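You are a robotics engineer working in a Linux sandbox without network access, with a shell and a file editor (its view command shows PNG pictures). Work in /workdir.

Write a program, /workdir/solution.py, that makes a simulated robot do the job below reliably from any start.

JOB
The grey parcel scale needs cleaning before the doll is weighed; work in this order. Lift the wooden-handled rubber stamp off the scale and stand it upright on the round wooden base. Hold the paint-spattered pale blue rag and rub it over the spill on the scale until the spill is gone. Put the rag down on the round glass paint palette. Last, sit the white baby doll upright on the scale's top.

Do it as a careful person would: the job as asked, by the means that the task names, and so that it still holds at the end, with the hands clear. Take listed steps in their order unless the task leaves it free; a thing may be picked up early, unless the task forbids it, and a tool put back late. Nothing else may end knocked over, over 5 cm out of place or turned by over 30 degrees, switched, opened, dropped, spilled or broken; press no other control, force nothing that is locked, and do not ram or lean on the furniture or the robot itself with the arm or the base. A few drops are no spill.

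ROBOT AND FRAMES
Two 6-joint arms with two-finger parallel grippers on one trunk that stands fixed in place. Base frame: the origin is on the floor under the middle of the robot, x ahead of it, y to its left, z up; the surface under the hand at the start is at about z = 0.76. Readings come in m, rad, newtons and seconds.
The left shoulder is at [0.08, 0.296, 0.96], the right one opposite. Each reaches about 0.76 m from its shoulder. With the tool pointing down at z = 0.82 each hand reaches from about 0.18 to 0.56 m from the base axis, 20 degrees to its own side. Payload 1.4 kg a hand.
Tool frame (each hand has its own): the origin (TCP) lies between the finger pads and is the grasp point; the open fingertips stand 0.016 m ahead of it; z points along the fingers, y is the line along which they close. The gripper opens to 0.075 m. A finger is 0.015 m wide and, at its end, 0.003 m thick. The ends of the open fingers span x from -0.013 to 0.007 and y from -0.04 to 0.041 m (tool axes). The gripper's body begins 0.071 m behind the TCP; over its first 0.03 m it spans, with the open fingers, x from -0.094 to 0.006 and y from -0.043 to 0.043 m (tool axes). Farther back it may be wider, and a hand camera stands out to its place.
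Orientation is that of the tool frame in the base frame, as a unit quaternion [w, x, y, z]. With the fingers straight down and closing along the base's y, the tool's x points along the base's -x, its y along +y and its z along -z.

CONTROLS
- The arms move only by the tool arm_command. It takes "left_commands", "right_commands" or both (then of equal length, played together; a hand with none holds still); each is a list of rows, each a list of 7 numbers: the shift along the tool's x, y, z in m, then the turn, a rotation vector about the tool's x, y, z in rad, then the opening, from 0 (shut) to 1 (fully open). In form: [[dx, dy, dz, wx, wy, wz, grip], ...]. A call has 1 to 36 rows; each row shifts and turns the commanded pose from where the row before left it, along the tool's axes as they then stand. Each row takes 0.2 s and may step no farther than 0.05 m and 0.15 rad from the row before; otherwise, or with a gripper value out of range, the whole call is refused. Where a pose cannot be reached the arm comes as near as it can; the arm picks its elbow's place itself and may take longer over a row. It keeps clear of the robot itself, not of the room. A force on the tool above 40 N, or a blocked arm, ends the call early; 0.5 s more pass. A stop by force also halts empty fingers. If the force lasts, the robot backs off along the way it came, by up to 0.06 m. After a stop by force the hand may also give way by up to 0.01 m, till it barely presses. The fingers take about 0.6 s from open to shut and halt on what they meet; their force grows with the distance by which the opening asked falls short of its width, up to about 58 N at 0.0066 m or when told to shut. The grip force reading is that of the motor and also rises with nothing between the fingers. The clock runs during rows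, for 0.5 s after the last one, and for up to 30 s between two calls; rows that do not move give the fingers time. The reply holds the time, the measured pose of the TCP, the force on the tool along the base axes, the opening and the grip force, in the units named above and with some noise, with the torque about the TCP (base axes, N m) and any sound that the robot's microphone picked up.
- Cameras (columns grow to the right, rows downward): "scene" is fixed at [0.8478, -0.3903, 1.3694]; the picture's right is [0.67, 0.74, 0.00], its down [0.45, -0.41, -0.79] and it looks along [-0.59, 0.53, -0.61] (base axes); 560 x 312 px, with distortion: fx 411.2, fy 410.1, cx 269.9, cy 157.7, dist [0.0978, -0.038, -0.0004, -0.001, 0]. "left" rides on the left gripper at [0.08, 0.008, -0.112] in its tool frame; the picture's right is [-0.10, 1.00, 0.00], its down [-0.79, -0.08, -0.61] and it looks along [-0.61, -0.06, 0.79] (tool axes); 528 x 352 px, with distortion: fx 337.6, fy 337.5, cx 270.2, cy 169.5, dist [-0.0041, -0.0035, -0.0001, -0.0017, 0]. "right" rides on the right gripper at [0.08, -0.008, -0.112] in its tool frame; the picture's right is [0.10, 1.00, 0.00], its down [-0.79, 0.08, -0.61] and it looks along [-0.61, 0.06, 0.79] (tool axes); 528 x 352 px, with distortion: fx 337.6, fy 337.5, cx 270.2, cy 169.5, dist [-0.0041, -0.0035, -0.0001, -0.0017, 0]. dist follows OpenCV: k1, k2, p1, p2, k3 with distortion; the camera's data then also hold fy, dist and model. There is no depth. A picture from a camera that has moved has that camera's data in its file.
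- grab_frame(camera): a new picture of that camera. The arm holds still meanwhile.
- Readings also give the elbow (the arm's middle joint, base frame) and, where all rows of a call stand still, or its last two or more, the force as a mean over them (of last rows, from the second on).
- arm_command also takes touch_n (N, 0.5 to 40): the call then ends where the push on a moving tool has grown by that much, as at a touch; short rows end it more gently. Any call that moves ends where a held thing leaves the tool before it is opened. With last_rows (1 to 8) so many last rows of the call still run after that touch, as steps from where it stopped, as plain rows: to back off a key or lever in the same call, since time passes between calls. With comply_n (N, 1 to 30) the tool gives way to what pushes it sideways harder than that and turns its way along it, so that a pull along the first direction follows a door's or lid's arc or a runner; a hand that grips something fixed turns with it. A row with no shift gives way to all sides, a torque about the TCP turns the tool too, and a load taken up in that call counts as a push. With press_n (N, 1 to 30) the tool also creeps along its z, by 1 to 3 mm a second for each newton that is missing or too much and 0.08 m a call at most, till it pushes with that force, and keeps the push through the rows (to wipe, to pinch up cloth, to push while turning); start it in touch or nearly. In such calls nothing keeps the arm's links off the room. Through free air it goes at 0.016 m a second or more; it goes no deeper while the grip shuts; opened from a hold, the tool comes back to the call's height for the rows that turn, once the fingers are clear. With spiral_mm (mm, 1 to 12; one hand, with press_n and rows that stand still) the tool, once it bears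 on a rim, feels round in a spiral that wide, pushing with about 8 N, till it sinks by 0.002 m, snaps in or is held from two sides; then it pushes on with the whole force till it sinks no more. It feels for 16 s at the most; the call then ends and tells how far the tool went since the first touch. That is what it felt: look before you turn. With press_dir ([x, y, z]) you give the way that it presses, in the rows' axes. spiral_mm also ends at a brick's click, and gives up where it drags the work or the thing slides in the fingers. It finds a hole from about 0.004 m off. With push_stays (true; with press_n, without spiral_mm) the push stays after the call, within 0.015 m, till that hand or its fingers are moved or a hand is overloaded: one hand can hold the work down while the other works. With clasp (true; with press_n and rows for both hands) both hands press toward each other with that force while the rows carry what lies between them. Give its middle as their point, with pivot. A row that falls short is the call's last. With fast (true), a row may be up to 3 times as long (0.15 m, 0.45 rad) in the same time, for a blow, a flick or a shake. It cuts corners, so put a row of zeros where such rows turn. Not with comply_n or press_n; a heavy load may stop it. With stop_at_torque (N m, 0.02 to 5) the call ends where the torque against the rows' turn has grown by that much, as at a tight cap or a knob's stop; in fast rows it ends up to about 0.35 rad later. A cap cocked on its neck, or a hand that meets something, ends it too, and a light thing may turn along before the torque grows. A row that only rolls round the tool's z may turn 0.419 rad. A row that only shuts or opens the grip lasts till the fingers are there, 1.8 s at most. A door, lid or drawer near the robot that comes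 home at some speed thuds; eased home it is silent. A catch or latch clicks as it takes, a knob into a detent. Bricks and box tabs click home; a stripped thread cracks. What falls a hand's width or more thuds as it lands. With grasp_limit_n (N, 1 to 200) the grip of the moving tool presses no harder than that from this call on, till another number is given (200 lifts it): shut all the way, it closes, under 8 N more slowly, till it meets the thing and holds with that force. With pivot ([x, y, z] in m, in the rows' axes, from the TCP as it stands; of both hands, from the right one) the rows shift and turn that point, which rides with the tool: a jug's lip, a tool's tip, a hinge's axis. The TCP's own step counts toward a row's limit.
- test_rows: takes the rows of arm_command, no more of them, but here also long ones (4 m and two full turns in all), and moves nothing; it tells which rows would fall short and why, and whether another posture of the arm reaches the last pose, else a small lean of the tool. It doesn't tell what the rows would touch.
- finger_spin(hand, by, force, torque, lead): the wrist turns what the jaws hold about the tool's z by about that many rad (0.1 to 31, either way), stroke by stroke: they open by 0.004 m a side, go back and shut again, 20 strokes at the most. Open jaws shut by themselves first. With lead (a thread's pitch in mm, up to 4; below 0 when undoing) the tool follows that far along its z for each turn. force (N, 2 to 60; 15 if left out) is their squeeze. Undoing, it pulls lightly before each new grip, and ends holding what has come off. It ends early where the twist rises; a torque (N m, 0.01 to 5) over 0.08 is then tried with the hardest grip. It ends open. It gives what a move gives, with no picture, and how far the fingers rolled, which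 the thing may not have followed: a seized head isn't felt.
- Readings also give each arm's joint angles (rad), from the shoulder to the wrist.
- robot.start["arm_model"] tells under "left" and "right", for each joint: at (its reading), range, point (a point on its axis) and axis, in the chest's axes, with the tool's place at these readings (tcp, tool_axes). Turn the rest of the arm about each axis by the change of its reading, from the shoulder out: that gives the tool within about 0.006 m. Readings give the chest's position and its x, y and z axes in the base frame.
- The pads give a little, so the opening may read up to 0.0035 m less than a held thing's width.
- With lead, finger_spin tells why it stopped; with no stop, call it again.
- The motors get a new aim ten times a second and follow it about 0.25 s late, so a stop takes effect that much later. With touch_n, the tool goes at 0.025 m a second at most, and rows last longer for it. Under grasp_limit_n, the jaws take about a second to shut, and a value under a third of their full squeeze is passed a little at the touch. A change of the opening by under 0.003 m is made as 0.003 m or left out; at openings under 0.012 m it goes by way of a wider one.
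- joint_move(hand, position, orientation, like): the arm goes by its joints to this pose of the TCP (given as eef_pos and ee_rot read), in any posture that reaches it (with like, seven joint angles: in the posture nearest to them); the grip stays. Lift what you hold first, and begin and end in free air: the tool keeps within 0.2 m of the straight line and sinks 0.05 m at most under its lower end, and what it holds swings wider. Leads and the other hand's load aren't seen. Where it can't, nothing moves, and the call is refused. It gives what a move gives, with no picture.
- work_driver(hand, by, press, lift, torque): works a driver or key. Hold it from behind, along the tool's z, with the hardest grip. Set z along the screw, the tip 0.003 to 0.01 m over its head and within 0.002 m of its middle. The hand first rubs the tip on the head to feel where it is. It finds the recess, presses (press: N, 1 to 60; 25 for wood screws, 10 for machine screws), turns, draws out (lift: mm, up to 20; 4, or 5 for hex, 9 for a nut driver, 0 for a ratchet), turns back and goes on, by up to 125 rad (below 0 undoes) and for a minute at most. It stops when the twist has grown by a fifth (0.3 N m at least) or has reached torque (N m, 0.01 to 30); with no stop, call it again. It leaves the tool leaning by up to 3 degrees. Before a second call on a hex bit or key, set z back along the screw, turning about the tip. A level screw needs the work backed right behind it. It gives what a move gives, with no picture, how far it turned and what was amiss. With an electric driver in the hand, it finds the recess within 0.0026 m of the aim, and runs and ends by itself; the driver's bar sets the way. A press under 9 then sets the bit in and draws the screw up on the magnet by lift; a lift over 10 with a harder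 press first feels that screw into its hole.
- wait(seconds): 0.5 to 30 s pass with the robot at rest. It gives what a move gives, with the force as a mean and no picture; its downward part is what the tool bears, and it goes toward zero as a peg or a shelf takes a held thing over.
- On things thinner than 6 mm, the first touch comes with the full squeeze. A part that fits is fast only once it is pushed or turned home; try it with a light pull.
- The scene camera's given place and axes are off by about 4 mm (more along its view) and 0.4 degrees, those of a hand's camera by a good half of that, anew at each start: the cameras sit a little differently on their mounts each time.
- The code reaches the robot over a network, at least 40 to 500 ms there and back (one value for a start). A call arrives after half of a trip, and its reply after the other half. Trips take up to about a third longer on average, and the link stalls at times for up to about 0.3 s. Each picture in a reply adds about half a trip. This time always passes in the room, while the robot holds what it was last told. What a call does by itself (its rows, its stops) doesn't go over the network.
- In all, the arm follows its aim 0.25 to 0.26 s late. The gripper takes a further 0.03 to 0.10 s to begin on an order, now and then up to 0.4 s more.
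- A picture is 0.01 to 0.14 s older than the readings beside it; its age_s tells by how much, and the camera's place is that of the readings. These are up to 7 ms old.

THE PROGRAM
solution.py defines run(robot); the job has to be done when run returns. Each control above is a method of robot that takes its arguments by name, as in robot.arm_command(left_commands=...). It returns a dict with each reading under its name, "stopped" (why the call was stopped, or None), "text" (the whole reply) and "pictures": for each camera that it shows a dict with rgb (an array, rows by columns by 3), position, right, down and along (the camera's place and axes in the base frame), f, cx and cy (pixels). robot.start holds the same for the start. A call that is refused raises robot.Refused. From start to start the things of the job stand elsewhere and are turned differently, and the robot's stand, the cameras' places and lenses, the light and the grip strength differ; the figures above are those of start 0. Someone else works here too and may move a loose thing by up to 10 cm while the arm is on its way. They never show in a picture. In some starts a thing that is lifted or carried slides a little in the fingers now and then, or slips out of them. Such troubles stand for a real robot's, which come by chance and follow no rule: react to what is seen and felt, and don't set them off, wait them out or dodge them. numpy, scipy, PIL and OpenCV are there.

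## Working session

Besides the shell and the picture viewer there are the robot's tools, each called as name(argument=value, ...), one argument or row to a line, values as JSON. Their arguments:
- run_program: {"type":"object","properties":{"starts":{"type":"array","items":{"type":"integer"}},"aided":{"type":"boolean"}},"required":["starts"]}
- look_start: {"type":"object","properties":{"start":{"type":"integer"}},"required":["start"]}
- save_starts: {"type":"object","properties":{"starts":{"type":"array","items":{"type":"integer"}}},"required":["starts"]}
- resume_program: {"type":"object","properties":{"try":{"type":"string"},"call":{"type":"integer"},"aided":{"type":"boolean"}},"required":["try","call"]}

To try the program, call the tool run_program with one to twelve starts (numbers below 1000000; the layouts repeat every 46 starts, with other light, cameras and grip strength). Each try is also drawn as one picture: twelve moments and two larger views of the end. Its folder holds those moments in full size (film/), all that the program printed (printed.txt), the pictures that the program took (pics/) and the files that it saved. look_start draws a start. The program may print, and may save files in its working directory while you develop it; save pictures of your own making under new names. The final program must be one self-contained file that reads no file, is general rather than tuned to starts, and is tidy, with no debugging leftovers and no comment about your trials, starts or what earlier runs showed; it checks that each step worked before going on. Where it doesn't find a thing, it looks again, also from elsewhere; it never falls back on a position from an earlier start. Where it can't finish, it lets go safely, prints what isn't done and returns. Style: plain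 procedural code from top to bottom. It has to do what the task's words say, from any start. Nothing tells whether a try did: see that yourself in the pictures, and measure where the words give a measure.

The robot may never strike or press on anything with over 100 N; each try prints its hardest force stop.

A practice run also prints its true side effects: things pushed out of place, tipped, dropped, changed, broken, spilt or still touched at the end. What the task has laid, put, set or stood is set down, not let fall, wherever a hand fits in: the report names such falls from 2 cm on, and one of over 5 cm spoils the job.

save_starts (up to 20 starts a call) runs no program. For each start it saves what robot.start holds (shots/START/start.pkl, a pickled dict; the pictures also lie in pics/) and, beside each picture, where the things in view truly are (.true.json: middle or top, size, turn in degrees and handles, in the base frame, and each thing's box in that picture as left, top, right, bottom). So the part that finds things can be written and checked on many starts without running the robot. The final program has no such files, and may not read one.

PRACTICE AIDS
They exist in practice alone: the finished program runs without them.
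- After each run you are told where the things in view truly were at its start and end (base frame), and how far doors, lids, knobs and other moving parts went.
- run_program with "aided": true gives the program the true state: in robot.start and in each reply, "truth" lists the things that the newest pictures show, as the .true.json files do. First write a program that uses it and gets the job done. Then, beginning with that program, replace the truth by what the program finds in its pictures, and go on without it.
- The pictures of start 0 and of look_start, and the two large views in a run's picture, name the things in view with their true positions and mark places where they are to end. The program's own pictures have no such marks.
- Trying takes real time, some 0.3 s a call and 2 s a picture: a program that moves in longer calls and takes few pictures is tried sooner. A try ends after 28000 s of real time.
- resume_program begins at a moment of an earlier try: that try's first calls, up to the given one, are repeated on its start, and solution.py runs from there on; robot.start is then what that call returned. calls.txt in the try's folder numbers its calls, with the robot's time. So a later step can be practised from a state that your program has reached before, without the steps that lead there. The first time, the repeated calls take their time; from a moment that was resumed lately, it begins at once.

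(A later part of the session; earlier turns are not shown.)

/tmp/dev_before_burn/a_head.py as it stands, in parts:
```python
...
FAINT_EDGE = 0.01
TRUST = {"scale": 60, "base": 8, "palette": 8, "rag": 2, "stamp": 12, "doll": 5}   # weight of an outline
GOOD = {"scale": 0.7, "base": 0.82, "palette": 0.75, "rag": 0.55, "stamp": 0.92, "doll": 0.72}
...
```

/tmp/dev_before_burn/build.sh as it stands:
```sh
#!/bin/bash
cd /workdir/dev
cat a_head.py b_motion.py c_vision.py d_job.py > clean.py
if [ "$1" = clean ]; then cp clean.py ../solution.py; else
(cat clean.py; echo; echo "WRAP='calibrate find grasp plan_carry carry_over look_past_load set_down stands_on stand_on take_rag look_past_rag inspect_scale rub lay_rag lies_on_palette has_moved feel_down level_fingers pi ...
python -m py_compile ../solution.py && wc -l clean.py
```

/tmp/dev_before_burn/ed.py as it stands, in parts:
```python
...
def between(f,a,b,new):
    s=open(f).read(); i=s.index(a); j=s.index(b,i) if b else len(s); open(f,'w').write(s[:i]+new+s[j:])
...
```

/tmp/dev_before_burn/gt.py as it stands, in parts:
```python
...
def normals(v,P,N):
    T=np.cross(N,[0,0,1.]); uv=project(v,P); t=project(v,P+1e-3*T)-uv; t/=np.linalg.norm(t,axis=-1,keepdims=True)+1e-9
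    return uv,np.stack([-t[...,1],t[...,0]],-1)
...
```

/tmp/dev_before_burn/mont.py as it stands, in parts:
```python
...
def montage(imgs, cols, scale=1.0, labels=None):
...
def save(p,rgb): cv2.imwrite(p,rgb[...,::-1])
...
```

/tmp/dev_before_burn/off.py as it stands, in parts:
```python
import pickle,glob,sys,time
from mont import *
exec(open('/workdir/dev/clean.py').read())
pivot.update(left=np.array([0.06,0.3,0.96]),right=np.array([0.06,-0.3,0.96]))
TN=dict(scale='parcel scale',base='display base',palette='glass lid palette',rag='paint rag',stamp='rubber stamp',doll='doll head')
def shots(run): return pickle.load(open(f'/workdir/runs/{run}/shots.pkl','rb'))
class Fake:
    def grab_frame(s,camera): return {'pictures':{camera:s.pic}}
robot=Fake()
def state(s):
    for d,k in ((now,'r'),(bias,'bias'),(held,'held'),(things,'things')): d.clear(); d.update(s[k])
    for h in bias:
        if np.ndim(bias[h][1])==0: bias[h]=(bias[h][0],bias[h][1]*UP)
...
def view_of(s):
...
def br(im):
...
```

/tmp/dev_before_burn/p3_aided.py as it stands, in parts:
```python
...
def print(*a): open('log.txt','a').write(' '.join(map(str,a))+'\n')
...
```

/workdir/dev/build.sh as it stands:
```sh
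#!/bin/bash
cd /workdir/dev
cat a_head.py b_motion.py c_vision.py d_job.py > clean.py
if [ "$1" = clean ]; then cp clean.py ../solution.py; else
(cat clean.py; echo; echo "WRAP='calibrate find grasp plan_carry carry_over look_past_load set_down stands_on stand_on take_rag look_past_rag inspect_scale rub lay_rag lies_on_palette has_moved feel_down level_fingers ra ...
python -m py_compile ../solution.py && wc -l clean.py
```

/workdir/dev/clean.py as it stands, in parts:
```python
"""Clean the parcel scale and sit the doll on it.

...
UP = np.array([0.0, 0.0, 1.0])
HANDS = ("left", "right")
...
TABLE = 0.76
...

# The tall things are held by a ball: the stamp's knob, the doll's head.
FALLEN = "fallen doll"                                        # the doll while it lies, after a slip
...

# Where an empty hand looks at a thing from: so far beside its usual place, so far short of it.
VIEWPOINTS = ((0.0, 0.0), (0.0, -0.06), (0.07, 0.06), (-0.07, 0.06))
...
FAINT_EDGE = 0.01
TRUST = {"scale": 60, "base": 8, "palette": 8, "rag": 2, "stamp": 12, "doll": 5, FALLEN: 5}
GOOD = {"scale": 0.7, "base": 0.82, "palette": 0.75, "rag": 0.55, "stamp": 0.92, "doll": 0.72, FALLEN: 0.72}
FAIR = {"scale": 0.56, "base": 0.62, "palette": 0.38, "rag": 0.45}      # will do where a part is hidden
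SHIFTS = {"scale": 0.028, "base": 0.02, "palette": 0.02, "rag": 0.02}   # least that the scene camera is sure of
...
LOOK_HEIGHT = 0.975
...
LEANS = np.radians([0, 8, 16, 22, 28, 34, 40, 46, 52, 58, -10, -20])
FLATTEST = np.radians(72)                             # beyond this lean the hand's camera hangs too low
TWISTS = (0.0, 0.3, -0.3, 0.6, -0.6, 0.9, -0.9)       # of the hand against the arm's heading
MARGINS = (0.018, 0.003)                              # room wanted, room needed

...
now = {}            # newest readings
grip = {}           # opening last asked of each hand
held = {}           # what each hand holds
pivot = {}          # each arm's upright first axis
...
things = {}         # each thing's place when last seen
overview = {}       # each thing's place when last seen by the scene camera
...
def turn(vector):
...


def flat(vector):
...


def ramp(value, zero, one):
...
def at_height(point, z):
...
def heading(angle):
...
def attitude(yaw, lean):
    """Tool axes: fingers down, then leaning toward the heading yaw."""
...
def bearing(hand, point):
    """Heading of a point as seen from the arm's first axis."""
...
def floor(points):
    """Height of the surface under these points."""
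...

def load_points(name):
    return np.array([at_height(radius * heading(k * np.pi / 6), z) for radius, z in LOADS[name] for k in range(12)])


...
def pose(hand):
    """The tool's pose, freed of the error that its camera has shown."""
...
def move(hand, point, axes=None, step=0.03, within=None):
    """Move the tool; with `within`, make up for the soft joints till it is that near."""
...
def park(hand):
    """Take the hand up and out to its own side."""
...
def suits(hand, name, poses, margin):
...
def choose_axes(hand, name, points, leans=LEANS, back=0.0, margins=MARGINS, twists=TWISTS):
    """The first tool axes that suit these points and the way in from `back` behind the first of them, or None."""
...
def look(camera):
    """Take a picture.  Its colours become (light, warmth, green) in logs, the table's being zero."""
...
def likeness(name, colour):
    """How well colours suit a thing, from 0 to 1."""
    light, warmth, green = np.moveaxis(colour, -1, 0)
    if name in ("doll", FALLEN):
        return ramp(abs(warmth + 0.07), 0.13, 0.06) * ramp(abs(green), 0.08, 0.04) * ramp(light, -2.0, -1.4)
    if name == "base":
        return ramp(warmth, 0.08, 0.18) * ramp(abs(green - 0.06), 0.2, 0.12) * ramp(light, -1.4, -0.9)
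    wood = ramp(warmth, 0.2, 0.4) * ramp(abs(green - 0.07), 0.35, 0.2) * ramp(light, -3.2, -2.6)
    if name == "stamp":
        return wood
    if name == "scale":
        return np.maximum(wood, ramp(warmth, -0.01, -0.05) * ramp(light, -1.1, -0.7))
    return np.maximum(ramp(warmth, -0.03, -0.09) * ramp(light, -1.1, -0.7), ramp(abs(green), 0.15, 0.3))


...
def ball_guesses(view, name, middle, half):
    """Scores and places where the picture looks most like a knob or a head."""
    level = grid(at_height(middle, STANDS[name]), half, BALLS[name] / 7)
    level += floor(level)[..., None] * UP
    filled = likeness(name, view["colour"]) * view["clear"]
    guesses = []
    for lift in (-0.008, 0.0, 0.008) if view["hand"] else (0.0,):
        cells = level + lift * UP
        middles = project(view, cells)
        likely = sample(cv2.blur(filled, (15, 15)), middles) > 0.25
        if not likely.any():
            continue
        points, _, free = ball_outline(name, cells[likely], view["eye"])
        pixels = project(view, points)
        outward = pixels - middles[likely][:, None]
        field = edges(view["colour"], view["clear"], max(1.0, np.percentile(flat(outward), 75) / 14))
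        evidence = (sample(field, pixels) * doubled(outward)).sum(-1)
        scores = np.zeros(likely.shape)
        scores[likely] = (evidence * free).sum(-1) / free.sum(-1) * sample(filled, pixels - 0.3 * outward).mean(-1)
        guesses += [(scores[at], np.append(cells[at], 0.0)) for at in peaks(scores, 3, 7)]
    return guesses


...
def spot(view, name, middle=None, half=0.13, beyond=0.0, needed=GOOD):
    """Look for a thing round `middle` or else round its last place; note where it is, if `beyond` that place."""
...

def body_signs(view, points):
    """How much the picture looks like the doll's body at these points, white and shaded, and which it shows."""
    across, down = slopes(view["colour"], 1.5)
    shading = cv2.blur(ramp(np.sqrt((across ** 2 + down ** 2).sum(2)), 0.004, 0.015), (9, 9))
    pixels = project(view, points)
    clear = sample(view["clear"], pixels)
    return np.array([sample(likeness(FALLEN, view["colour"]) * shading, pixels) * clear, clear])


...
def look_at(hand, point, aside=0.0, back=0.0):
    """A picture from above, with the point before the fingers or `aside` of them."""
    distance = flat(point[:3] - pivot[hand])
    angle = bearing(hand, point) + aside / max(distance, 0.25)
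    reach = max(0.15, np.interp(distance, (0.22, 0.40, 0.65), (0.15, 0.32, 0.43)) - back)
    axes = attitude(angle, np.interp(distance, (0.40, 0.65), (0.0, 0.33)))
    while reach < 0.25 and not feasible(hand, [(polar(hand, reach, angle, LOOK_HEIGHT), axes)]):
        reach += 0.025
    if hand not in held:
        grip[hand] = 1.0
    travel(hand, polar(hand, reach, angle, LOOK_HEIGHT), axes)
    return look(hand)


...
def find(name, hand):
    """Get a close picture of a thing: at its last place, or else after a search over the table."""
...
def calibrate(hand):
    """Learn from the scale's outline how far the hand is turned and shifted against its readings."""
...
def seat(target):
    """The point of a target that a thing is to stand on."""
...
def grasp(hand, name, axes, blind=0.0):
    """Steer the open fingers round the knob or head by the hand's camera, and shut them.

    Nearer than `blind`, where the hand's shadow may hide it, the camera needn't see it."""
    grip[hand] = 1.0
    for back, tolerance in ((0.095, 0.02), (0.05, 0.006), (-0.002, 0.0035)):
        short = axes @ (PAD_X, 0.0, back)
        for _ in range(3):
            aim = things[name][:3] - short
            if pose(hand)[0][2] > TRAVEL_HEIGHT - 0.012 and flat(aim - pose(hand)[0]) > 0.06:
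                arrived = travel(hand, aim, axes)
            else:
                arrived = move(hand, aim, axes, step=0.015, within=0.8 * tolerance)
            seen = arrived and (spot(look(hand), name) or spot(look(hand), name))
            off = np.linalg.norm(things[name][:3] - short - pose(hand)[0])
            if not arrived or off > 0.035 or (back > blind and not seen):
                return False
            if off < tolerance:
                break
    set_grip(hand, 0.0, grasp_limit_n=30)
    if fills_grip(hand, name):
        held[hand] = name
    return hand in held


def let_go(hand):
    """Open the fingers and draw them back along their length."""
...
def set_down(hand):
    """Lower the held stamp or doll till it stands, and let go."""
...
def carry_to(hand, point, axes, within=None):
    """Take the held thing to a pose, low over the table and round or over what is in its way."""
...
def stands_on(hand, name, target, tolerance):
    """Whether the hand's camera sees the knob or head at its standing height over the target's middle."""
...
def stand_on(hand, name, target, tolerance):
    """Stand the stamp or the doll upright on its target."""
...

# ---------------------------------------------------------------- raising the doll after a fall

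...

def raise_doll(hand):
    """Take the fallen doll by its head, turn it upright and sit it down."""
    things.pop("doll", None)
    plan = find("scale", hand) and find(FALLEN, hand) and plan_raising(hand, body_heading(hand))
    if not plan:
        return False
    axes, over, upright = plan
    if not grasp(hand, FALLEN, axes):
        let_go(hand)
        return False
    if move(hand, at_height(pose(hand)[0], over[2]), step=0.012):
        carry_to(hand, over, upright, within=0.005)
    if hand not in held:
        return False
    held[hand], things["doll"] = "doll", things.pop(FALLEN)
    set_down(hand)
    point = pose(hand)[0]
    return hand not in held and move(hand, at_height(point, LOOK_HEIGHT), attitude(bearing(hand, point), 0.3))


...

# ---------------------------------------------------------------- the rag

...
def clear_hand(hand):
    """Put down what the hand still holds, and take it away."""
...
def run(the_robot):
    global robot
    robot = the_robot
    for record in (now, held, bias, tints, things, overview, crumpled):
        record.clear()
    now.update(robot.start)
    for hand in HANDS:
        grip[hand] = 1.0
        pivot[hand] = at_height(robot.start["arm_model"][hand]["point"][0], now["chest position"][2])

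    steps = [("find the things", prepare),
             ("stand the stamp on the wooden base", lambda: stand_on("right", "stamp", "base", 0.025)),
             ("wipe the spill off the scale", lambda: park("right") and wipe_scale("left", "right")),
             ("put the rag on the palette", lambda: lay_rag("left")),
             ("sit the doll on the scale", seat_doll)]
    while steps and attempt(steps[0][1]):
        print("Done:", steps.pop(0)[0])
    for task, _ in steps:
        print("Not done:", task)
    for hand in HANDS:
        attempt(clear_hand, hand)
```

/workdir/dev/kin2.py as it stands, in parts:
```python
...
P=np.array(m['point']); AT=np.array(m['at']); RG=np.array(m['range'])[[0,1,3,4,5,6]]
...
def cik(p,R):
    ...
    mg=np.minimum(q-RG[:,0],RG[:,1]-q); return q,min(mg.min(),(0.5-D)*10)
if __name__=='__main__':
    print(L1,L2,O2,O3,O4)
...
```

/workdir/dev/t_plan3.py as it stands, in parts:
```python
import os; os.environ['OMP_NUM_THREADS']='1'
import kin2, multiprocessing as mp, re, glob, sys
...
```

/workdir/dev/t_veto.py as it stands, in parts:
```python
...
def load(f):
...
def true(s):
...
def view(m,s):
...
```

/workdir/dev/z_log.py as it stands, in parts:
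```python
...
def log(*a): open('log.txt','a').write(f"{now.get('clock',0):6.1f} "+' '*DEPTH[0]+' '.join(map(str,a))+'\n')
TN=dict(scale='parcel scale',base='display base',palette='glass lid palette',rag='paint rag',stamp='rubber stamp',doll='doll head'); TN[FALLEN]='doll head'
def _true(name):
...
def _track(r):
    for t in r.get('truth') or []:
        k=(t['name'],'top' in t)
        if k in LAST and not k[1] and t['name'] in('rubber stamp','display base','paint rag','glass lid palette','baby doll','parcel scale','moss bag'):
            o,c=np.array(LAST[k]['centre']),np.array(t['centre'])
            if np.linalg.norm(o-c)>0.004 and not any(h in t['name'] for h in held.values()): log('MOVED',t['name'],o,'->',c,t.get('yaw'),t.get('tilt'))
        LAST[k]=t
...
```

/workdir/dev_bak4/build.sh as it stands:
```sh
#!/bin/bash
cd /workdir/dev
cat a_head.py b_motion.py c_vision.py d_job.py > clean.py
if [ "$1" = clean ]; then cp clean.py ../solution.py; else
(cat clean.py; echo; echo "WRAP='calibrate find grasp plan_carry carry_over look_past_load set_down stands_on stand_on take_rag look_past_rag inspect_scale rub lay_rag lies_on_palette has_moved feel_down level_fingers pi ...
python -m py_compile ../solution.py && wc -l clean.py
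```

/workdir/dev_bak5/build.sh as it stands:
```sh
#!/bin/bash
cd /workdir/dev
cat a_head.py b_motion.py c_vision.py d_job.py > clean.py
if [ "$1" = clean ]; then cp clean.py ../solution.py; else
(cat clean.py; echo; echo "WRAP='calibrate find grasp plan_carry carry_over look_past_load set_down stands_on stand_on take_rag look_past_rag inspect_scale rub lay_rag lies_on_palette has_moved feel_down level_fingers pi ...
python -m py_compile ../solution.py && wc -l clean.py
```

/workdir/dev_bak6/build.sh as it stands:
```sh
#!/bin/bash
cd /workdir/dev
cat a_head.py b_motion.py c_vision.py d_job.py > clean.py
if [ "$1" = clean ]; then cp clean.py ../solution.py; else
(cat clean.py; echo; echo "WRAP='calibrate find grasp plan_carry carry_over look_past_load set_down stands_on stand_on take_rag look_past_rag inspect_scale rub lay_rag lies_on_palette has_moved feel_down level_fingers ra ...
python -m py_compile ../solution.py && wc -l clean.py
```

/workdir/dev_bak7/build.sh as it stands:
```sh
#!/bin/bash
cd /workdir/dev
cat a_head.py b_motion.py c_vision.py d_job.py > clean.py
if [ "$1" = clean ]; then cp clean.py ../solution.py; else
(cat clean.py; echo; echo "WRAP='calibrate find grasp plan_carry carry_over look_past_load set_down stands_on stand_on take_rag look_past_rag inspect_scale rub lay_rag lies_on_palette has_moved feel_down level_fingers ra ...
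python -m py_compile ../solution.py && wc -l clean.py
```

```bash
cd /workdir/dev; python - <<'E'
from off import *
ims=[];lab=[]
for run in ('015_start2300','015_start2302','015_start2303','015_start2305'):
    S=shots(run)
    k=0
    for i,s in enumerate(S):
        if 'lyingstamp' in s['tag'] and s['cam']!='scene' and k<3:
            ims.append(br(s['pic']['rgb'])); lab.append(f'{run[-4:]} {i}'); k+=1
    print([t for t in S[-1]['truth'] if 'stamp' in t['name']])
print([t for t in S[0]['truth'] if 'stamp' in t['name']])
save('m1.png',montage(ims,3,1.0,lab))
E
```

```text
[{'name': 'rubber stamp', 'centre': [0.451, 0.063, 0.776], 'size': [0.062, 0.032, 0.078], 'yaw': 9.0, 'tilt': 89, 'foot_top_z': [0.759, 0.792], 'handles': [[0.448, 0.084, 0.776]]}]
[{'name': 'rubber stamp', 'centre': [0.434, -0.026, 0.776], 'size': [0.062, 0.032, 0.078], 'yaw': -143.0, 'tilt': 89, 'foot_top_z': [0.759, 0.792], 'handles': [[0.42, -0.009, 0.776]]}]
[{'name': 'rubber stamp', 'centre': [0.444, -0.018, 0.776], 'size': [0.062, 0.032, 0.078], 'yaw': 115.0, 'tilt': 89, 'foot_top_z': [0.759, 0.792], 'handles': [[0.464, -0.009, 0.776]]}]
[{'name': 'rubber stamp', 'centre': [0.537, 0.021, 0.782], 'size': [0.062, 0.032, 0.078], 'yaw': 83.0, 'tilt': 78, 'foot_top_z': [0.759, 0.806], 'handles': [[0.558, 0.019, 0.787]]}]
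[{'name': 'rubber stamp', 'centre': [0.39, 0.117, 0.817], 'size': [0.062, 0.032, 0.078], 'yaw': 79.0, 'tilt': 0, 'foot_top_z': [0.778, 0.856], 'handles': [[0.39, 0.117, 0.839]]}]
```

View /workdir/dev/m1.png

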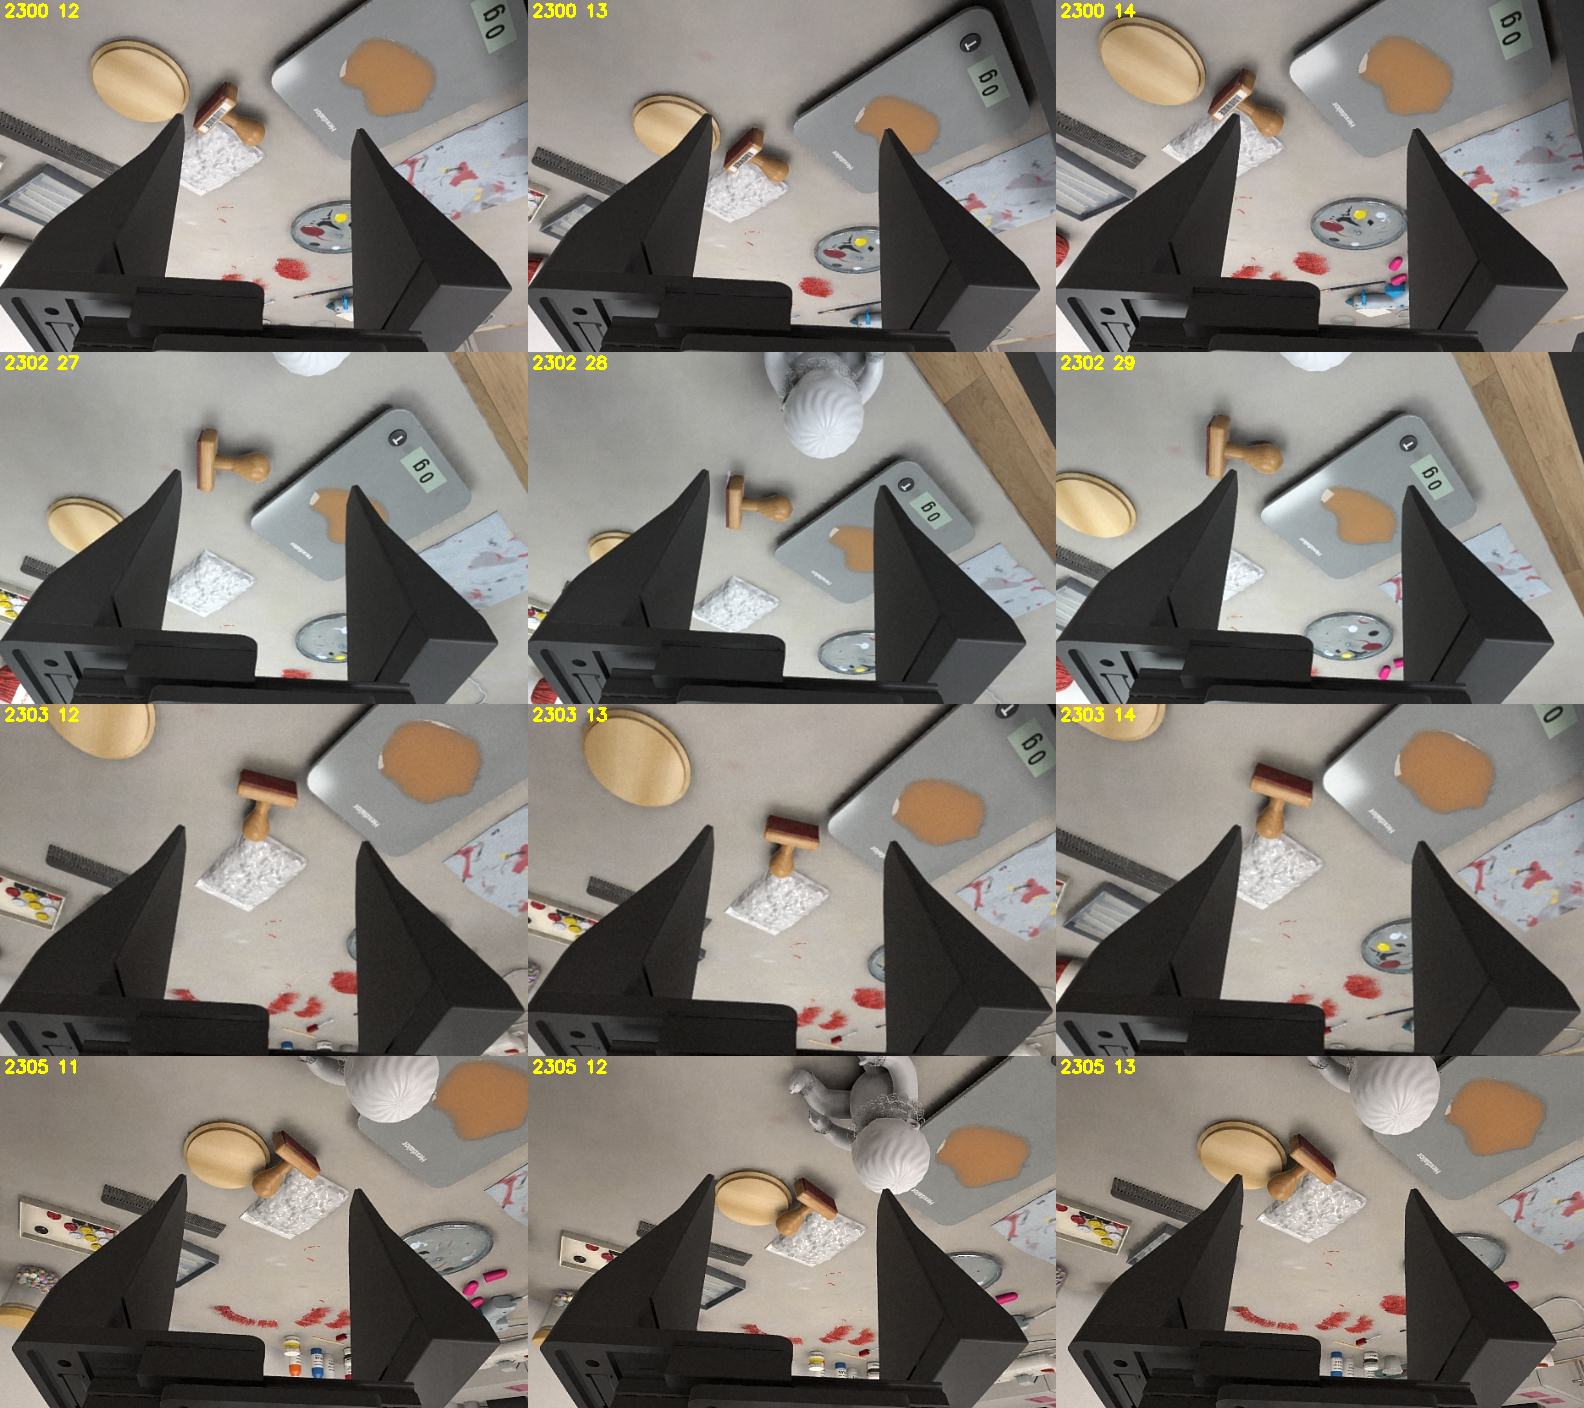

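```bash
cd /workdir/dev; mkdir -p ../dev_bak9; cp a_head.py b_motion.py c_vision.py d_job.py clean.py ../dev_bak9/
python - <<'E'
def sub(f,pairs):
    s=open(f).read()
    for a,b in pairs:
        assert s.count(a)==1,(f,a,s.count(a))
        s=s.replace(a,b)
    open(f,'w').write(s)
s=open('a_head.py').read()
old=s[s.index('# The tall things are held'):s.index('# Where an empty hand looks')]
new='''# The tall things are held by a ball: the stamp's knob, the doll's head.  After a slip they may lie.
FALLEN = {"stamp": "fallen stamp", "doll": "fallen doll"}
BALLS = {"stamp": 0.0155, "doll": 0.0285, "fallen stamp": 0.0155, "fallen doll": 0.0285}
STANDS = {"stamp": 0.061, "doll": 0.100, "fallen stamp": 0.018, "fallen doll": 0.032}     # height of its middle
NECKS = {"stamp": 0.2, "doll": 0.35}                  # radii under that middle where the neck begins
GRIPS = {"stamp": (0.023, 0.039), "doll": (0.044, 0.070), "rag": (0.001, 0.011)}
# What hangs under the TCP when a thing is held, as rings: (radius, height).
LOADS = {"stamp": [(0.015, 0.012), (0.035, -0.04), (0.035, -0.061)],
         "doll": [(0.028, 0.015), (0.065, -0.04), (0.075, -0.1)],
         "fallen stamp": [(0.07, 0.015), (0.07, -0.03), (0.04, -0.07)],
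         "fallen doll": [(0.1, 0.03), (0.12, -0.04), (0.08, -0.11)],
         "rag": [(0.03, 0.0), (0.045, -0.06), (0.045, -0.125)]}
# The hand's lean before and after it raises a fallen thing; any flatter, it would come too near the table.
RAISINGS = {"stamp": np.radians([(30, -60), (20, -62), (10, -62)]),
            "doll": np.radians([(30, -60), (40, -50), (20, -70), (10, -72), (0, -72)])}

'''
sub('a_head.py',[(old,new),
('''"stamp": 12, "doll": 5, FALLEN: 5}''','''"stamp": 12, "doll": 5}'''),
('''"stamp": 0.92, "doll": 0.72, FALLEN: 0.72}''','''"stamp": 0.92, "doll": 0.72,
        "fallen stamp": 0.72, "fallen doll": 0.72}'''),
('''FLATTEST = np.radians(72)                             # beyond this lean the hand's camera hangs too low
''',''),
])
sub('b_motion.py',[]) 
E
grep -n "def turn" a_head.py b_motion.py; grep -n "FALLEN\|NECKS\|GRIPS\|TRUST" a_head.py b_motion.py c_vision.py d_job.py
```

```text
b_motion.py:5:def turn(vector):
a_head.py:29:FALLEN = {"stamp": "fallen stamp", "doll": "fallen doll"}
a_head.py:32:NECKS = {"stamp": 0.2, "doll": 0.35}                  # radii under that middle where the neck begins
a_head.py:33:GRIPS = {"stamp": (0.023, 0.039), "doll": (0.044, 0.070), "rag": (0.001, 0.011)}
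a_head.py:52:TRUST = {"scale": 60, "base": 8, "palette": 8, "rag": 2, "stamp": 12, "doll": 5}
b_motion.py:104:    narrowest, widest = GRIPS[name]
c_vision.py:123:    if name in ("doll", FALLEN):
c_vision.py:172:    return middles[..., None, :] + normals * radius[..., None], normals, normals[..., 2] > -NECKS[name]
c_vision.py:277:        weights *= np.sqrt(TRUST[name] / len(weights))
c_vision.py:321:    elif name in ("doll", FALLEN):
c_vision.py:397:    return np.array([sample(likeness(FALLEN, view["colour"]) * shading, pixels) * clear, clear])
d_job.py:232:    head, angles = things[FALLEN][:3], np.arange(72) * np.pi / 36
d_job.py:241:    head = things[FALLEN][:3]
d_job.py:247:        if suits(hand, FALLEN, [(point, axes) for point in (head - 0.095 * axes[:, 2], head, head + 0.1 * UP)], margin):
d_job.py:250:            upright = choose_axes(hand, FALLEN, [goal, goal + 0.05 * UP], [raised], 0.07, [margin], twists)
d_job.py:259:    plan = find("scale", hand) and find(FALLEN, hand) and plan_raising(hand, body_heading(hand))
d_job.py:263:    if not grasp(hand, FALLEN, axes):
d_job.py:270:    held[hand], things["doll"] = "doll", things.pop(FALLEN)
```

```bash
cd /workdir/dev; cat ed.py; python - <<'E'
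def sub(f,pairs):
    s=open(f).read()
    for a,b in pairs:
        assert s.count(a)==1,(f,a,s.count(a))
        s=s.replace(a,b)
    open(f,'w').write(s)
sub('b_motion.py',[('GRIPS[name]','GRIPS[kind(name)]'),
('''def load_points(name):''','''def kind(name):
    """What a thing is, fallen or not."""
    return name.removeprefix("fallen ")


def load_points(name):''')])
sub('c_vision.py',[('''    if name in ("doll", FALLEN):
        return ramp(abs(warmth''','''    if kind(name) == "doll":
        return ramp(abs(warmth'''),
('''    if name == "stamp":
        return wood''','''    if kind(name) == "stamp":
        return wood'''),
('''    return middles[..., None, :] + normals * radius[..., None], normals, normals[..., 2] > -NECKS[name]''',
'''    return middles[..., None, :] + normals * radius[..., None], normals, normals[..., 2] > -NECKS.get(name, 1.0)'''),
('TRUST[name]','TRUST[kind(name)]'),
('''    elif name in ("doll", FALLEN):''','''    elif kind(name) == "doll":'''),
('''def body_signs(view, points):
    """How much the picture looks like the doll's body at these points, white and shaded, and which it shows."""''',
'''def body_signs(view, name, points):
    """How much the picture looks like a thing's body at these points, by colour and shading, and which it shows."""'''),
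('likeness(FALLEN, view["colour"])','likeness(name, view["colour"])')])
s=open('d_job.py').read()
old=s[s.index('# ---------------------------------------------------------------- raising the doll'):s.index('# ---------------------------------------------------------------- the rag')]
new='''# ---------------------------------------------------------------- raising the stamp or the doll after a fall

def body_heading(hand, name):
    """The heading from a fallen thing's ball to its body, as seen from several sides."""
    ball, angles = things[FALLEN[name]][:3], np.arange(72) * np.pi / 36
    steps = np.linspace(1.2 * BALLS[name], 0.9 * STANDS[name], 12)
    rays = np.array([ball + np.outer(steps, heading(angle)) for angle in angles])
    signs, seen = sum(body_signs(look_at(hand, ball, aside, back), name, rays) for aside, back in VIEWPOINTS)
    scores = (signs / (seen + 0.2)).mean(1)
    return angles[(np.exp(8 * np.cos(angles - angles[:, None])) @ scores).argmax()]


def plan_raising(hand, name, target, toward):
    """Tool axes to take a fallen thing's ball with, and a pose about a quarter turn on, in which it is upright.

    To keep clear of its neighbours, the hand may tip sideways, round the thing's length."""
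    fallen = FALLEN[name]
    ball = things[fallen][:3]
    body = ball + 0.04 * heading(toward)
    goals = [place + STANDS[name] * UP for place in (seat(target), at_height(body, floor(body)))]
    for tip, (lean, raised), margin, way, goal in itertools.product((0.0, 0.28, -0.28), RAISINGS[name], MARGINS,
                                                                    (-1, 1), goals):
        twist = (toward + (way > 0) * np.pi - bearing(hand, ball)) % (2 * np.pi) - np.pi
        axes = turn(tip * heading(toward)) @ attitude(bearing(hand, ball) + twist, way * lean)
        if suits(hand, fallen, [(point, axes) for point in (ball - 0.095 * axes[:, 2], ball, ball + 0.1 * UP)], margin):
            twists = sorted(np.linspace(-2.1, 2.1, 15), key=lambda other: abs(other - twist))
            upright = choose_axes(hand, fallen, [goal, goal + 0.05 * UP], [way * raised], 0.07, [margin], twists)
            if upright is not None:
                return axes, goal + 0.05 * UP, upright
    return None


def raise_fallen(hand, name, target):
    """Take a fallen thing by its ball, turn it upright and set it down."""
    fallen = FALLEN[name]
    things.pop(name, None)
    plan = target in things and find(fallen, hand) and plan_raising(hand, name, target, body_heading(hand, name))
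    if not plan:
        return False
    axes, over, upright = plan
    if not grasp(hand, fallen, axes):
        let_go(hand)
        return False
    if move(hand, at_height(pose(hand)[0], over[2]), step=0.012):
        carry_to(hand, over, upright, within=0.005)
    if hand not in held:
        return False
    held[hand], things[name] = name, things.pop(fallen)
    set_down(hand)
    point = pose(hand)[0]
    return hand not in held and move(hand, at_height(point, LOOK_HEIGHT), attitude(bearing(hand, point), 0.3))


def put_upright(name, target, tolerance):
    """Put the stamp or the doll upright on its target.  If it falls over, raise it with whichever hand can."""
    if park("left") and stand_on("right", name, target, tolerance):
        return True
    for hand, other in 2 * [("right", "left"), ("left", "right")]:
        if not held and park(other) and raise_fallen(hand, name, target) and park("left"):
            if stands_on("right", name, target, tolerance) or stand_on("right", name, target, tolerance):
                return True
    return False


'''
sub('d_job.py',[(old,new),
('''    for back, tolerance in ((0.095, 0.02), (0.05, 0.006), (-0.002, 0.0035)):''',
'''    deepest = max(-0.002, 0.023 - STANDS[name])         # the fingertips stay off the table
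    for back, tolerance in ((0.095, 0.02), (0.05, 0.006), (deepest, 0.0035)):'''),
('''lambda: stand_on("right", "stamp", "base", 0.025)),''','''lambda: put_upright("stamp", "base", 0.025)),'''),
('''("sit the doll on the scale", seat_doll)]''','''("sit the doll on the scale", lambda: put_upright("doll", "scale", 0.035))]''')])
sub('z_log.py',[("TN[FALLEN]='doll head'","TN['fallen doll']='doll head'; TN['fallen stamp']='rubber stamp'")])
sub('build.sh',[('raise_doll','raise_fallen')])
E
./build.sh; awk 'length>120' clean.py
cat > t_plan4.py <<'E'
import os; os.environ['OMP_NUM_THREADS']='1'
import kin2, multiprocessing as mp, glob, sys, json
src=open('clean.py').read()
if 'notip' in sys.argv: src=src.replace('(0.0, 0.28, -0.28)','(0.0,)')
exec(src)
pivot.update(left=np.array([0.06,0.3,0.96]),right=np.array([0.06,-0.3,0.96]))
now.update(left_opening=0.075,right_opening=0.075)
def feasible(hand,poses): return all(kin2.cik(p-pivot[hand],R)[1]>0.02 for p,R in poses)
LAY=[]
for d in sorted(glob.glob('/workdir/shots/*')):
    try: t=json.load(open(glob.glob(d+'/**/*scene*.true.json',recursive=True)[0]))
    except Exception: continue
    t=t if isinstance(t,list) else t.get('things',t)
    g=lambda n:next((np.array(x['centre'][:2]) for x in t if x['name']==n and 'top' not in x),None)
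    r=[g('baby doll'),g('parcel scale'),g('display base')]
    if all(x is not None for x in r): LAY.append(r)
def setup(name,head,scale,base,doll):
    things.clear(); things.update({'scale':np.array([*scale,0.778,0]),'base':np.array([*base,0.772,0])})
    things.update({'stamp':np.array([*base,0.833,0])} if name=='doll' else {'doll':np.array([*doll,0.86,0])})
    p=np.array([*head,0,0]); p[2]=floor(p[:3])+STANDS[FALLEN[name]]; things[FALLEN[name]]=p
def job(a):
    name,k=a; rng=np.random.default_rng(k); doll,scale,base=LAY[rng.integers(len(LAY))]
    t=max(0,rng.uniform(-0.3,1)); toward=rng.uniform(-np.pi,np.pi)
    if name=='doll':
        start=np.array([max(doll[0],0.255),doll[1]]) if t else doll
        head=start+t*(scale+(0.018,0)-start)-rng.uniform(0.09,0.14)*heading(toward)[:2]
        if head[0]<0.188 or flat(head-base)<0.06: return None
    else:
        start=scale+(0.06,0); head=start+t*(base-start)-rng.uniform(0.06,0.09)*heading(toward)[:2]
        if flat(head-doll)<0.07: return None
    setup(name,head,scale,base,doll)
    return [plan_raising(h,name,'scale' if name=='doll' else 'base',toward) is not None for h in ('right','left')],head,toward,base,scale,doll
if __name__=='__main__':
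    setup('doll',(0.213,-0.314),(0.28,0.07),(0.445,-0.134),None); print([plan_raising(h,'doll','scale',np.pi/2) is not None for h in ('right','left')])
    for name in ('doll','stamp'):
        with mp.Pool(2) as P: res=[r for r in P.map(job,[(name,k) for k in range(400)]) if r]
        R=np.array([r[0] for r in res]); print(name,len(R),'right',R[:,0].mean().round(2),'left',R[:,1].mean().round(2),'either',R.any(1).mean().round(3))
        if 'notip' not in sys.argv:
            for r in [r for r in res if not any(r[0])][:25]: print(r[1].round(3),round(np.degrees(r[2])),'base',r[3],'scale',r[4],'doll',r[5])
E
python t_plan4.py notip; python t_plan4.py
```

```text
def sub(f,a,b):
    s=open(f).read(); assert s.count(a)==1,(f,a,s.count(a)); open(f,'w').write(s.replace(a,b))
def between(f,a,b,new):
    s=open(f).read(); i=s.index(a); j=s.index(b,i) if b else len(s); open(f,'w').write(s[:i]+new+s[j:])
A,B,C,D,Z='a_head.py','b_motion.py','c_vision.py','d_job.py','z_log.py'
1234 clean.py
[False, False]
doll 354 right 0.7 left 0.57 either 0.915
stamp 398 right 0.38 left 0.42 either 0.626
[True, False]
doll 354 right 0.78 left 0.67 either 0.969
[ 0.197 -0.212] 62 base [ 0.459 -0.21 ] scale [0.33 0.07] doll [ 0.25  -0.112]
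[0.466 0.054] 165 base [ 0.461 -0.085] scale [0.33 0.12] doll [ 0.247 -0.066]
[0.564 0.106] -156 base [ 0.644 -0.08 ] scale [0.43 0.07] doll [ 0.304 -0.191]
[ 0.197 -0.341] 52 base [ 0.496 -0.093] scale [0.28 0.12] doll [ 0.277 -0.239]
[0.532 0.022] 166 base [ 0.555 -0.183] scale [0.43 0.07] doll [ 0.325 -0.243]
[0.54 0.04] -178 base [ 0.555 -0.183] scale [0.43 0.07] doll [ 0.325 -0.243]
[ 0.455 -0.164] 149 base [ 0.524 -0.14 ] scale [0.28 0.12] doll [ 0.357 -0.217]
[ 0.195 -0.213] 80 base [ 0.454 -0.115] scale [0.33 0.07] doll [ 0.216 -0.089]
[ 0.511 -0.031] 179 base [ 0.644 -0.08 ] scale [0.43 0.07] doll [ 0.304 -0.191]
[ 0.372 -0.113] 171 base [ 0.423 -0.159] scale [0.28 0.12] doll [ 0.214 -0.162]
[ 0.198 -0.318] 59 base [ 0.498 -0.195] scale [0.28 0.07] doll [ 0.269 -0.201]
stamp 398 right 0.53 left 0.53 either 0.769
[ 0.525 -0.043] -128 base [ 0.479 -0.129] scale [0.28 0.12] doll [ 0.33 -0.08]
[0.478 0.036] 171 base [ 0.461 -0.085] scale [0.33 0.12] doll [ 0.247 -0.066]
[ 0.389 -0.141] 6 base [ 0.496 -0.202] scale [0.28 0.07] doll [ 0.287 -0.183]
[ 0.442 -0.049] -65 base [ 0.479 -0.129] scale [0.28 0.12] doll [ 0.33 -0.08]
[0.421 0.063] 118 base [ 0.568 -0.029] scale [0.33 0.12] doll [ 0.365 -0.024]
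[ 0.623 -0.045] -112 base [ 0.614 -0.122] scale [0.33 0.12] doll [ 0.219 -0.078]
[ 0.611 -0.195] 112 base [ 0.619 -0.167] scale [0.38 0.02] doll [ 0.313 -0.222]
[0.565 0.043] -146 base [ 0.555 -0.183] scale [0.43 0.07] doll [ 0.325 -0.243]
[0.548 0.016] -136 base [ 0.619 -0.167] scale [0.38 0.02] doll [ 0.313 -0.222]
[0.341 0.021] 27 base [ 0.468 -0.165] scale [0.33 0.12] doll [ 0.265 -0.046]
[0.482 0.028] 157 base [ 0.545 -0.071] scale [0.28 0.12] doll [ 0.211 -0.113]
[0.498 0.028] -155 base [ 0.49  -0.105] scale [0.28 0.12] doll [ 0.251 -0.076]
[0.38  0.088] 79 base [ 0.576 -0.009] scale [0.33 0.17] doll [ 0.362 -0.041]
[ 0.567 -0.001] 159 base [ 0.588 -0.044] scale [0.33 0.12] doll [ 0.283 -0.184]
[0.618 0.009] -92 base [ 0.647 -0.09 ] scale [0.38 0.12] doll [ 0.287 -0.089]
[ 0.593 -0.078] -138 base [ 0.555 -0.183] scale [0.43 0.07] doll [ 0.325 -0.243]
[ 0.596 -0.022] -109 base [ 0.574 -0.095] scale [0.28 0.12] doll [ 0.392 -0.143]
[0.582 0.068] -156 base [ 0.647 -0.09 ] scale [0.38 0.12] doll [ 0.287 -0.089]
[0.499 0.015] -154 base [ 0.487 -0.08 ] scale [0.28 0.07] doll [ 0.286 -0.093]
[ 0.353 -0.052] 62 base [ 0.401 -0.019] scale [0.28 0.17] doll [ 0.29  -0.157]
[0.444 0.142] 152 base [ 0.499 -0.031] scale [0.33 0.17] doll [ 0.309 -0.028]
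[0.586 0.012] -118 base [ 0.614 -0.122] scale [0.33 0.12] doll [ 0.219 -0.078]
[0.54  0.038] -154 base [ 0.499 -0.031] scale [0.33 0.17] doll [ 0.309 -0.028]
[0.628 0.016] -145 base [ 0.568 -0.029] scale [0.33 0.12] doll [ 0.365 -0.024]
[ 0.535 -0.076] 165 base [ 0.461 -0.085] scale [0.33 0.12] doll [ 0.247 -0.066]
```

```bash
cd /workdir/dev; cat > f_res2.py <<'E'

def job(r):
    global robot
    robot=r; now.update(r.start)
    for hand in HANDS:
        grip[hand]=1.0; pivot[hand]=np.array([0.06,0.3 if hand=='left' else -0.3,0.96])
    for hand in HANDS: park(hand)
    view=look('scene')
    for name in ('scale','base','palette'): spot(view,name,np.array([0.42,0.05,TABLE]),0.42)
    overview.update(things); calibrate('left'); park('left'); calibrate('right'); find('base','right')
    things['stamp']=things['base']+(0,0,0.061,0); things['doll']=np.array([0.23,-0.187,0.86,0])
    log('SEATED',put_upright('doll','scale',0.035)); clear_hand('right'); clear_hand('left')
_run=job
E
./build.sh f_res2.py
```

```text
1234 clean.py
```

resume_program(
  try="059_start7020",
  call=165,
  aided=true,
)

```text
start 7020: the program ran to its end; ended at 331 s after 125 calls; force stops 0; side effects: doll tipped; picture: runs/061_start7020/film.png
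truly, at the start (base frame, m): rubber stamp middle [0.342, 0.085, 0.817], turned 108.0 degrees; display base top [0.445, -0.134, 0.771], turned -94.0 degrees; paint rag middle [0.253, 0.308, 0.761], its own corners [[0.143, 0.401, 0.761], [0.158, 0.204, 0.761], [0.356, 0.218, 0.761], [0.341, 0.415, 0.761]], 100% lying open; glass lid palette middle [0.452, 0.292, 0.768], turned 178.0 degrees; baby doll middle [0.212, -0.187, 0.795], turned -23.0 degrees; parcel scale pan top [0.298, 0.07, 0.778], turned -90.0 degrees; doll head middle [0.212, -0.185, 0.86], turned to 0.0 degrees (shut 0.0, open 90.0); parcel scale middle [0.28, 0.07, 0.769], turned -90.0 degrees; doll left arm middle [0.187, -0.157, 0.805], turned to -0.0 degrees (shut 0.0, open 60.0); doll right arm middle [0.251, -0.184, 0.805], turned to -0.0 degrees (shut 0.0, open 60.0); doll left leg middle [0.2, -0.149, 0.771], turned to -0.0 degrees (shut 0.0, open 80.0); doll right leg middle [0.247, -0.168, 0.771], turned to -0.0 degrees (shut 0.0, open 80.0); display base middle [0.445, -0.134, 0.766], turned -94.0 degrees; moss bag middle [0.529, 0.04, 0.77]; silicone finger cap middle [0.448, 0.457, 0.767], turned 161.0 degrees; silicone finger cap middle [0.5, 0.473, 0.767], turned -137.0 degrees
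truly, at the end (base frame, m): rubber stamp middle [0.444, -0.139, 0.811], turned 79.0 degrees; display base top [0.445, -0.134, 0.771], turned -94.0 degrees; paint rag middle [0.461, 0.308, 0.785], its own corners [[0.412, 0.28, 0.775], [0.434, 0.301, 0.78], [0.534, 0.285, 0.768], [0.533, 0.302, 0.769]], 27% lying open; glass lid palette middle [0.452, 0.292, 0.768], turned 178.0 degrees; baby doll middle [0.213, -0.25, 0.785], turned 1.0 degrees; doll head middle [0.213, -0.314, 0.793], turned to 2.5 degrees (shut 0.0, open 90.0); doll right arm middle [0.242, -0.257, 0.812], turned to -0.0 degrees (shut 0.0, open 60.0); doll right leg middle [0.231, -0.222, 0.819], turned to 0.0 degrees (shut 0.0, open 80.0); doll left leg middle [0.181, -0.223, 0.806], turned to 0.0 degrees (shut 0.0, open 80.0); silicone finger cap middle [0.448, 0.457, 0.767], turned 161.0 degrees; silicone finger cap middle [0.5, 0.473, 0.767], turned -137.0 degrees; silicone finger cap middle [0.53, 0.551, 0.767], turned -161.0 degrees; glue gun trigger middle [0.563, 0.599, 0.777], turned to -0.0 degrees (shut 0.0, open 17.0); parcel scale middle [0.28, 0.07, 0.769], turned -90.0 degrees; hot glue gun middle [0.579, 0.592, 0.777], turned -30.0 degrees; display base middle [0.445, -0.134, 0.766], turned -94.0 degrees
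truly, parts that move: doll head turns from 0 (shut) to 90 (open) degrees: 0 at the start, 0 to 2.5 on the way, 2.5 at the end; doll left arm turns from 0 (shut) to 60 (open) degrees: -0 at the start, -0 to -0 on the way, -0 at the end; doll right arm turns from 0 (shut) to 60 (open) degrees: -0 at the start, -0 to -0 on the way, -0 at the end; doll left leg turns from 0 (shut) to 80 (open) degrees: -0 at the start, -0 to -0 on the way, 0 at the end; doll right leg turns from 0 (shut) to 80 (open) degrees: -0 at the start, -0 to -0 on the way, 0 at the end; glue gun trigger turns from 0 (shut) to 17 (open) degrees: -0 at the start, -0 to -0 on the way, -0 at the end; parcel scale tare button slides from 0 (shut) to 2 (open) mm: -0 at the start, -0 to -0 on the way, -0 at the end
```

```bash
cd /workdir/runs/061_start7020; cut -c1-230 log.txt | grep -v "MISS" | head -90; grep -c test_rows calls.txt
```

```text
 202.5 spot base #0 scene [0.467, -0.175, 0.772, 0.015] r [0.73] other 0.22 shift None err [ 22 -41   6] 0.2s
 202.5 > calibrate left
 202.5  > find scale left
 206.6   spot scale #1 left [0.278, 0.06, 0.788, 0.026] r [0.74] other None shift None err [ -2 -10  19] 3.1s
 211.1   spot scale #2 left [0.28, 0.065, 0.776, 0.009] r [0.81] other 0.43 shift [  1   5 -12] err [ 0 -5  7] 1.7s
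 211.1  < find view 
 211.1 < calibrate True bias [ 0.7  1.8 -0. ] [0.0, 0.0, 0.002]
 216.1 > calibrate right
 216.1  > find scale right
 219.6   spot scale #3 right [0.28, 0.066, 0.782, 0.026] r [0.84] other None shift [1 1 4] err [ 0 -4 13] 2.0s
 219.6  < find view 
 219.6 < calibrate True bias [ 0.7 -0.2  0.9] [-0.002, -0.0, -0.004]
 219.6 > find base right
 223.7  spot base #4 right [0.436, -0.141, 0.774, 0.047] r [0.67] other 0.13 shift [-30  34   2] err [-9 -7  8] 0.2s
 224.8  spot base #5 right [0.437, -0.141, 0.774, 0.008] r [0.69] other 0.07 shift [1 0 0] err [-8 -7  8] 0.2s
 224.8 < find view 
 224.8 > stand_on right doll scale 0.035
 224.8  > find scale right
 227.0   spot scale #6 right [0.279, 0.066, 0.778, 0.011] r [0.85] other 0.14 shift [0 1 0] err [-1 -4  9] 0.6s
 227.0  < find view 
 227.0  > find doll right
 264.6  < find None 
 264.6 < stand_on False tcp [0.422, -0.392, 0.973] op 0.0748 0.1 Fz 1.1
 264.6 > raise_fallen right doll scale
 264.6  > find fallen doll right
 279.0   spot fallen doll #27 right [0.206, -0.32, 0.792, -0.0] r [0.69] other 0.25 shift None err [-7 -6 -1] 0.6s
 280.8   spot fallen doll #28 right [0.206, -0.318, 0.788, -0.0] r [0.75] other None shift [ 0  2 -5] err [-7 -4 -5] 0.6s
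 280.8  < find view 
 280.8  > body_heading right doll
 286.6  < body_heading 1.222 tcp [0.196, -0.359, 0.975] op 0.0748 0.1 Fz -0.9
 286.6  > plan_raising right doll scale 1.222
 286.6  < plan_raising None tcp [0.196, -0.359, 0.975] op 0.0748 0.1 Fz -0.9
 286.6 < raise_fallen False tcp [0.196, -0.359, 0.975] op 0.0748 0.1 Fz -0.9
 287.9 > raise_fallen left doll scale
 287.9  > find fallen doll left
 294.8   spot fallen doll #34 left [0.212, -0.342, 0.792, 0.0] r [0.54] other 0.24 shift [  6 -24   5] err [ -1 -28  -1] 0.6s
 294.8  < find view 
 294.8  > body_heading left doll
 300.2  < body_heading 1.571 tcp [0.109, -0.066, 0.975] op 0.075 0.1 Fz -1.4
 300.2  > plan_raising left doll scale 1.571
 300.2  < plan_raising None tcp [0.109, -0.066, 0.975] op 0.075 0.1 Fz -1.4
 300.2 < raise_fallen False tcp [0.109, -0.066, 0.975] op 0.075 0.1 Fz -1.4
 305.1 > raise_fallen right doll scale
 305.1  > find fallen doll right
 306.5   spot fallen doll #39 right [0.203, -0.317, 0.793, -0.0] r [0.79] other None shift [-9 25  1] err [-10  -3   0] 0.6s
 306.5  < find view 
 306.5  > body_heading right doll
 312.5  < body_heading 1.222 tcp [0.197, -0.36, 0.974] op 0.0748 0.1 Fz -0.4
 312.5  > plan_raising right doll scale 1.222
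 312.5  < plan_raising None tcp [0.197, -0.36, 0.974] op 0.0748 0.1 Fz -0.4
 312.5 < raise_fallen False tcp [0.197, -0.36, 0.974] op 0.0748 0.1 Fz -0.4
 313.8 > raise_fallen left doll scale
 313.8  > find fallen doll left
 320.7   spot fallen doll #45 left [0.214, -0.34, 0.793, -0.0] r [0.55] other 0.22 shift [ 11 -23   0] err [  1 -26   0] 0.7s
 320.7  < find view 
 320.7  > body_heading left doll
 326.4  < body_heading 1.658 tcp [0.112, -0.067, 0.975] op 0.075 0.0 Fz 0.7
 326.4  > plan_raising left doll scale 1.658
 326.4  < plan_raising None tcp [0.112, -0.067, 0.975] op 0.075 0.0 Fz 0.7
 326.4 < raise_fallen False tcp [0.112, -0.067, 0.975] op 0.075 0.0 Fz 0.7
 326.4 SEATED False
 331.3 END
39
```

```bash
cd /workdir/dev; python - <<'E'
from ed import *
sub(D,'''np.interp(distance, (0.40, 0.65), (0.0, 0.33)))''','''np.interp(distance, (0.14, 0.19, 0.40, 0.65), (-0.3, 0.0, 0.0, 0.33)))''')
between(D,'def plan_raising','def raise_fallen','''def plan_raising(hand, name, target, toward):
    """Tool axes to take a fallen thing's ball with, and a pose about a quarter turn on, in which it is upright.

    To keep clear of its neighbours, the hand may come askew to the thing's length, or tipped round it."""
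    fallen = FALLEN[name]
    ball = things[fallen][:3]
    body = ball + 0.04 * heading(toward)
    goals = [place + STANDS[name] * UP for place in (seat(target), at_height(body, floor(body)))]
    choices = itertools.product(SWERVES, SWERVES, RAISINGS[name], MARGINS, (-1, 1), goals)
    for skew, tip, (lean, raised), margin, way, goal in choices:
        twist = (toward + (way > 0) * np.pi - bearing(hand, ball)) % (2 * np.pi) - np.pi
        square = attitude(bearing(hand, ball) + twist, way * lean)
        axes = turn(tip * heading(toward)) @ turn(skew * UP) @ square
        if suits(hand, fallen, [(point, axes) for point in (ball - 0.095 * axes[:, 2], ball, ball + 0.1 * UP)], margin):
            twists = sorted(np.linspace(-2.1, 2.1, 15), key=lambda other: abs(other - twist))
            upright = choose_axes(hand, fallen, [goal, goal + 0.05 * UP], [way * raised], 0.07, [margin], twists)
            if upright is not None:
                return axes, goal + 0.05 * UP, upright @ square.T @ turn(skew * UP) @ square
    return None


''')
sub(A,'''MARGINS = (0.018''','''SWERVES = (0.0, 0.3, -0.3)                            # of the hand from its best attitude to a fallen thing
MARGINS = (0.018''')
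E
./build.sh f_res2.py; awk 'length>120' clean.py; python t_plan4.py | grep -v base
```

```text
1236 clean.py
[True, False]
doll 354 right 0.81 left 0.7 either 0.98
stamp 398 right 0.61 left 0.62 either 0.859
```

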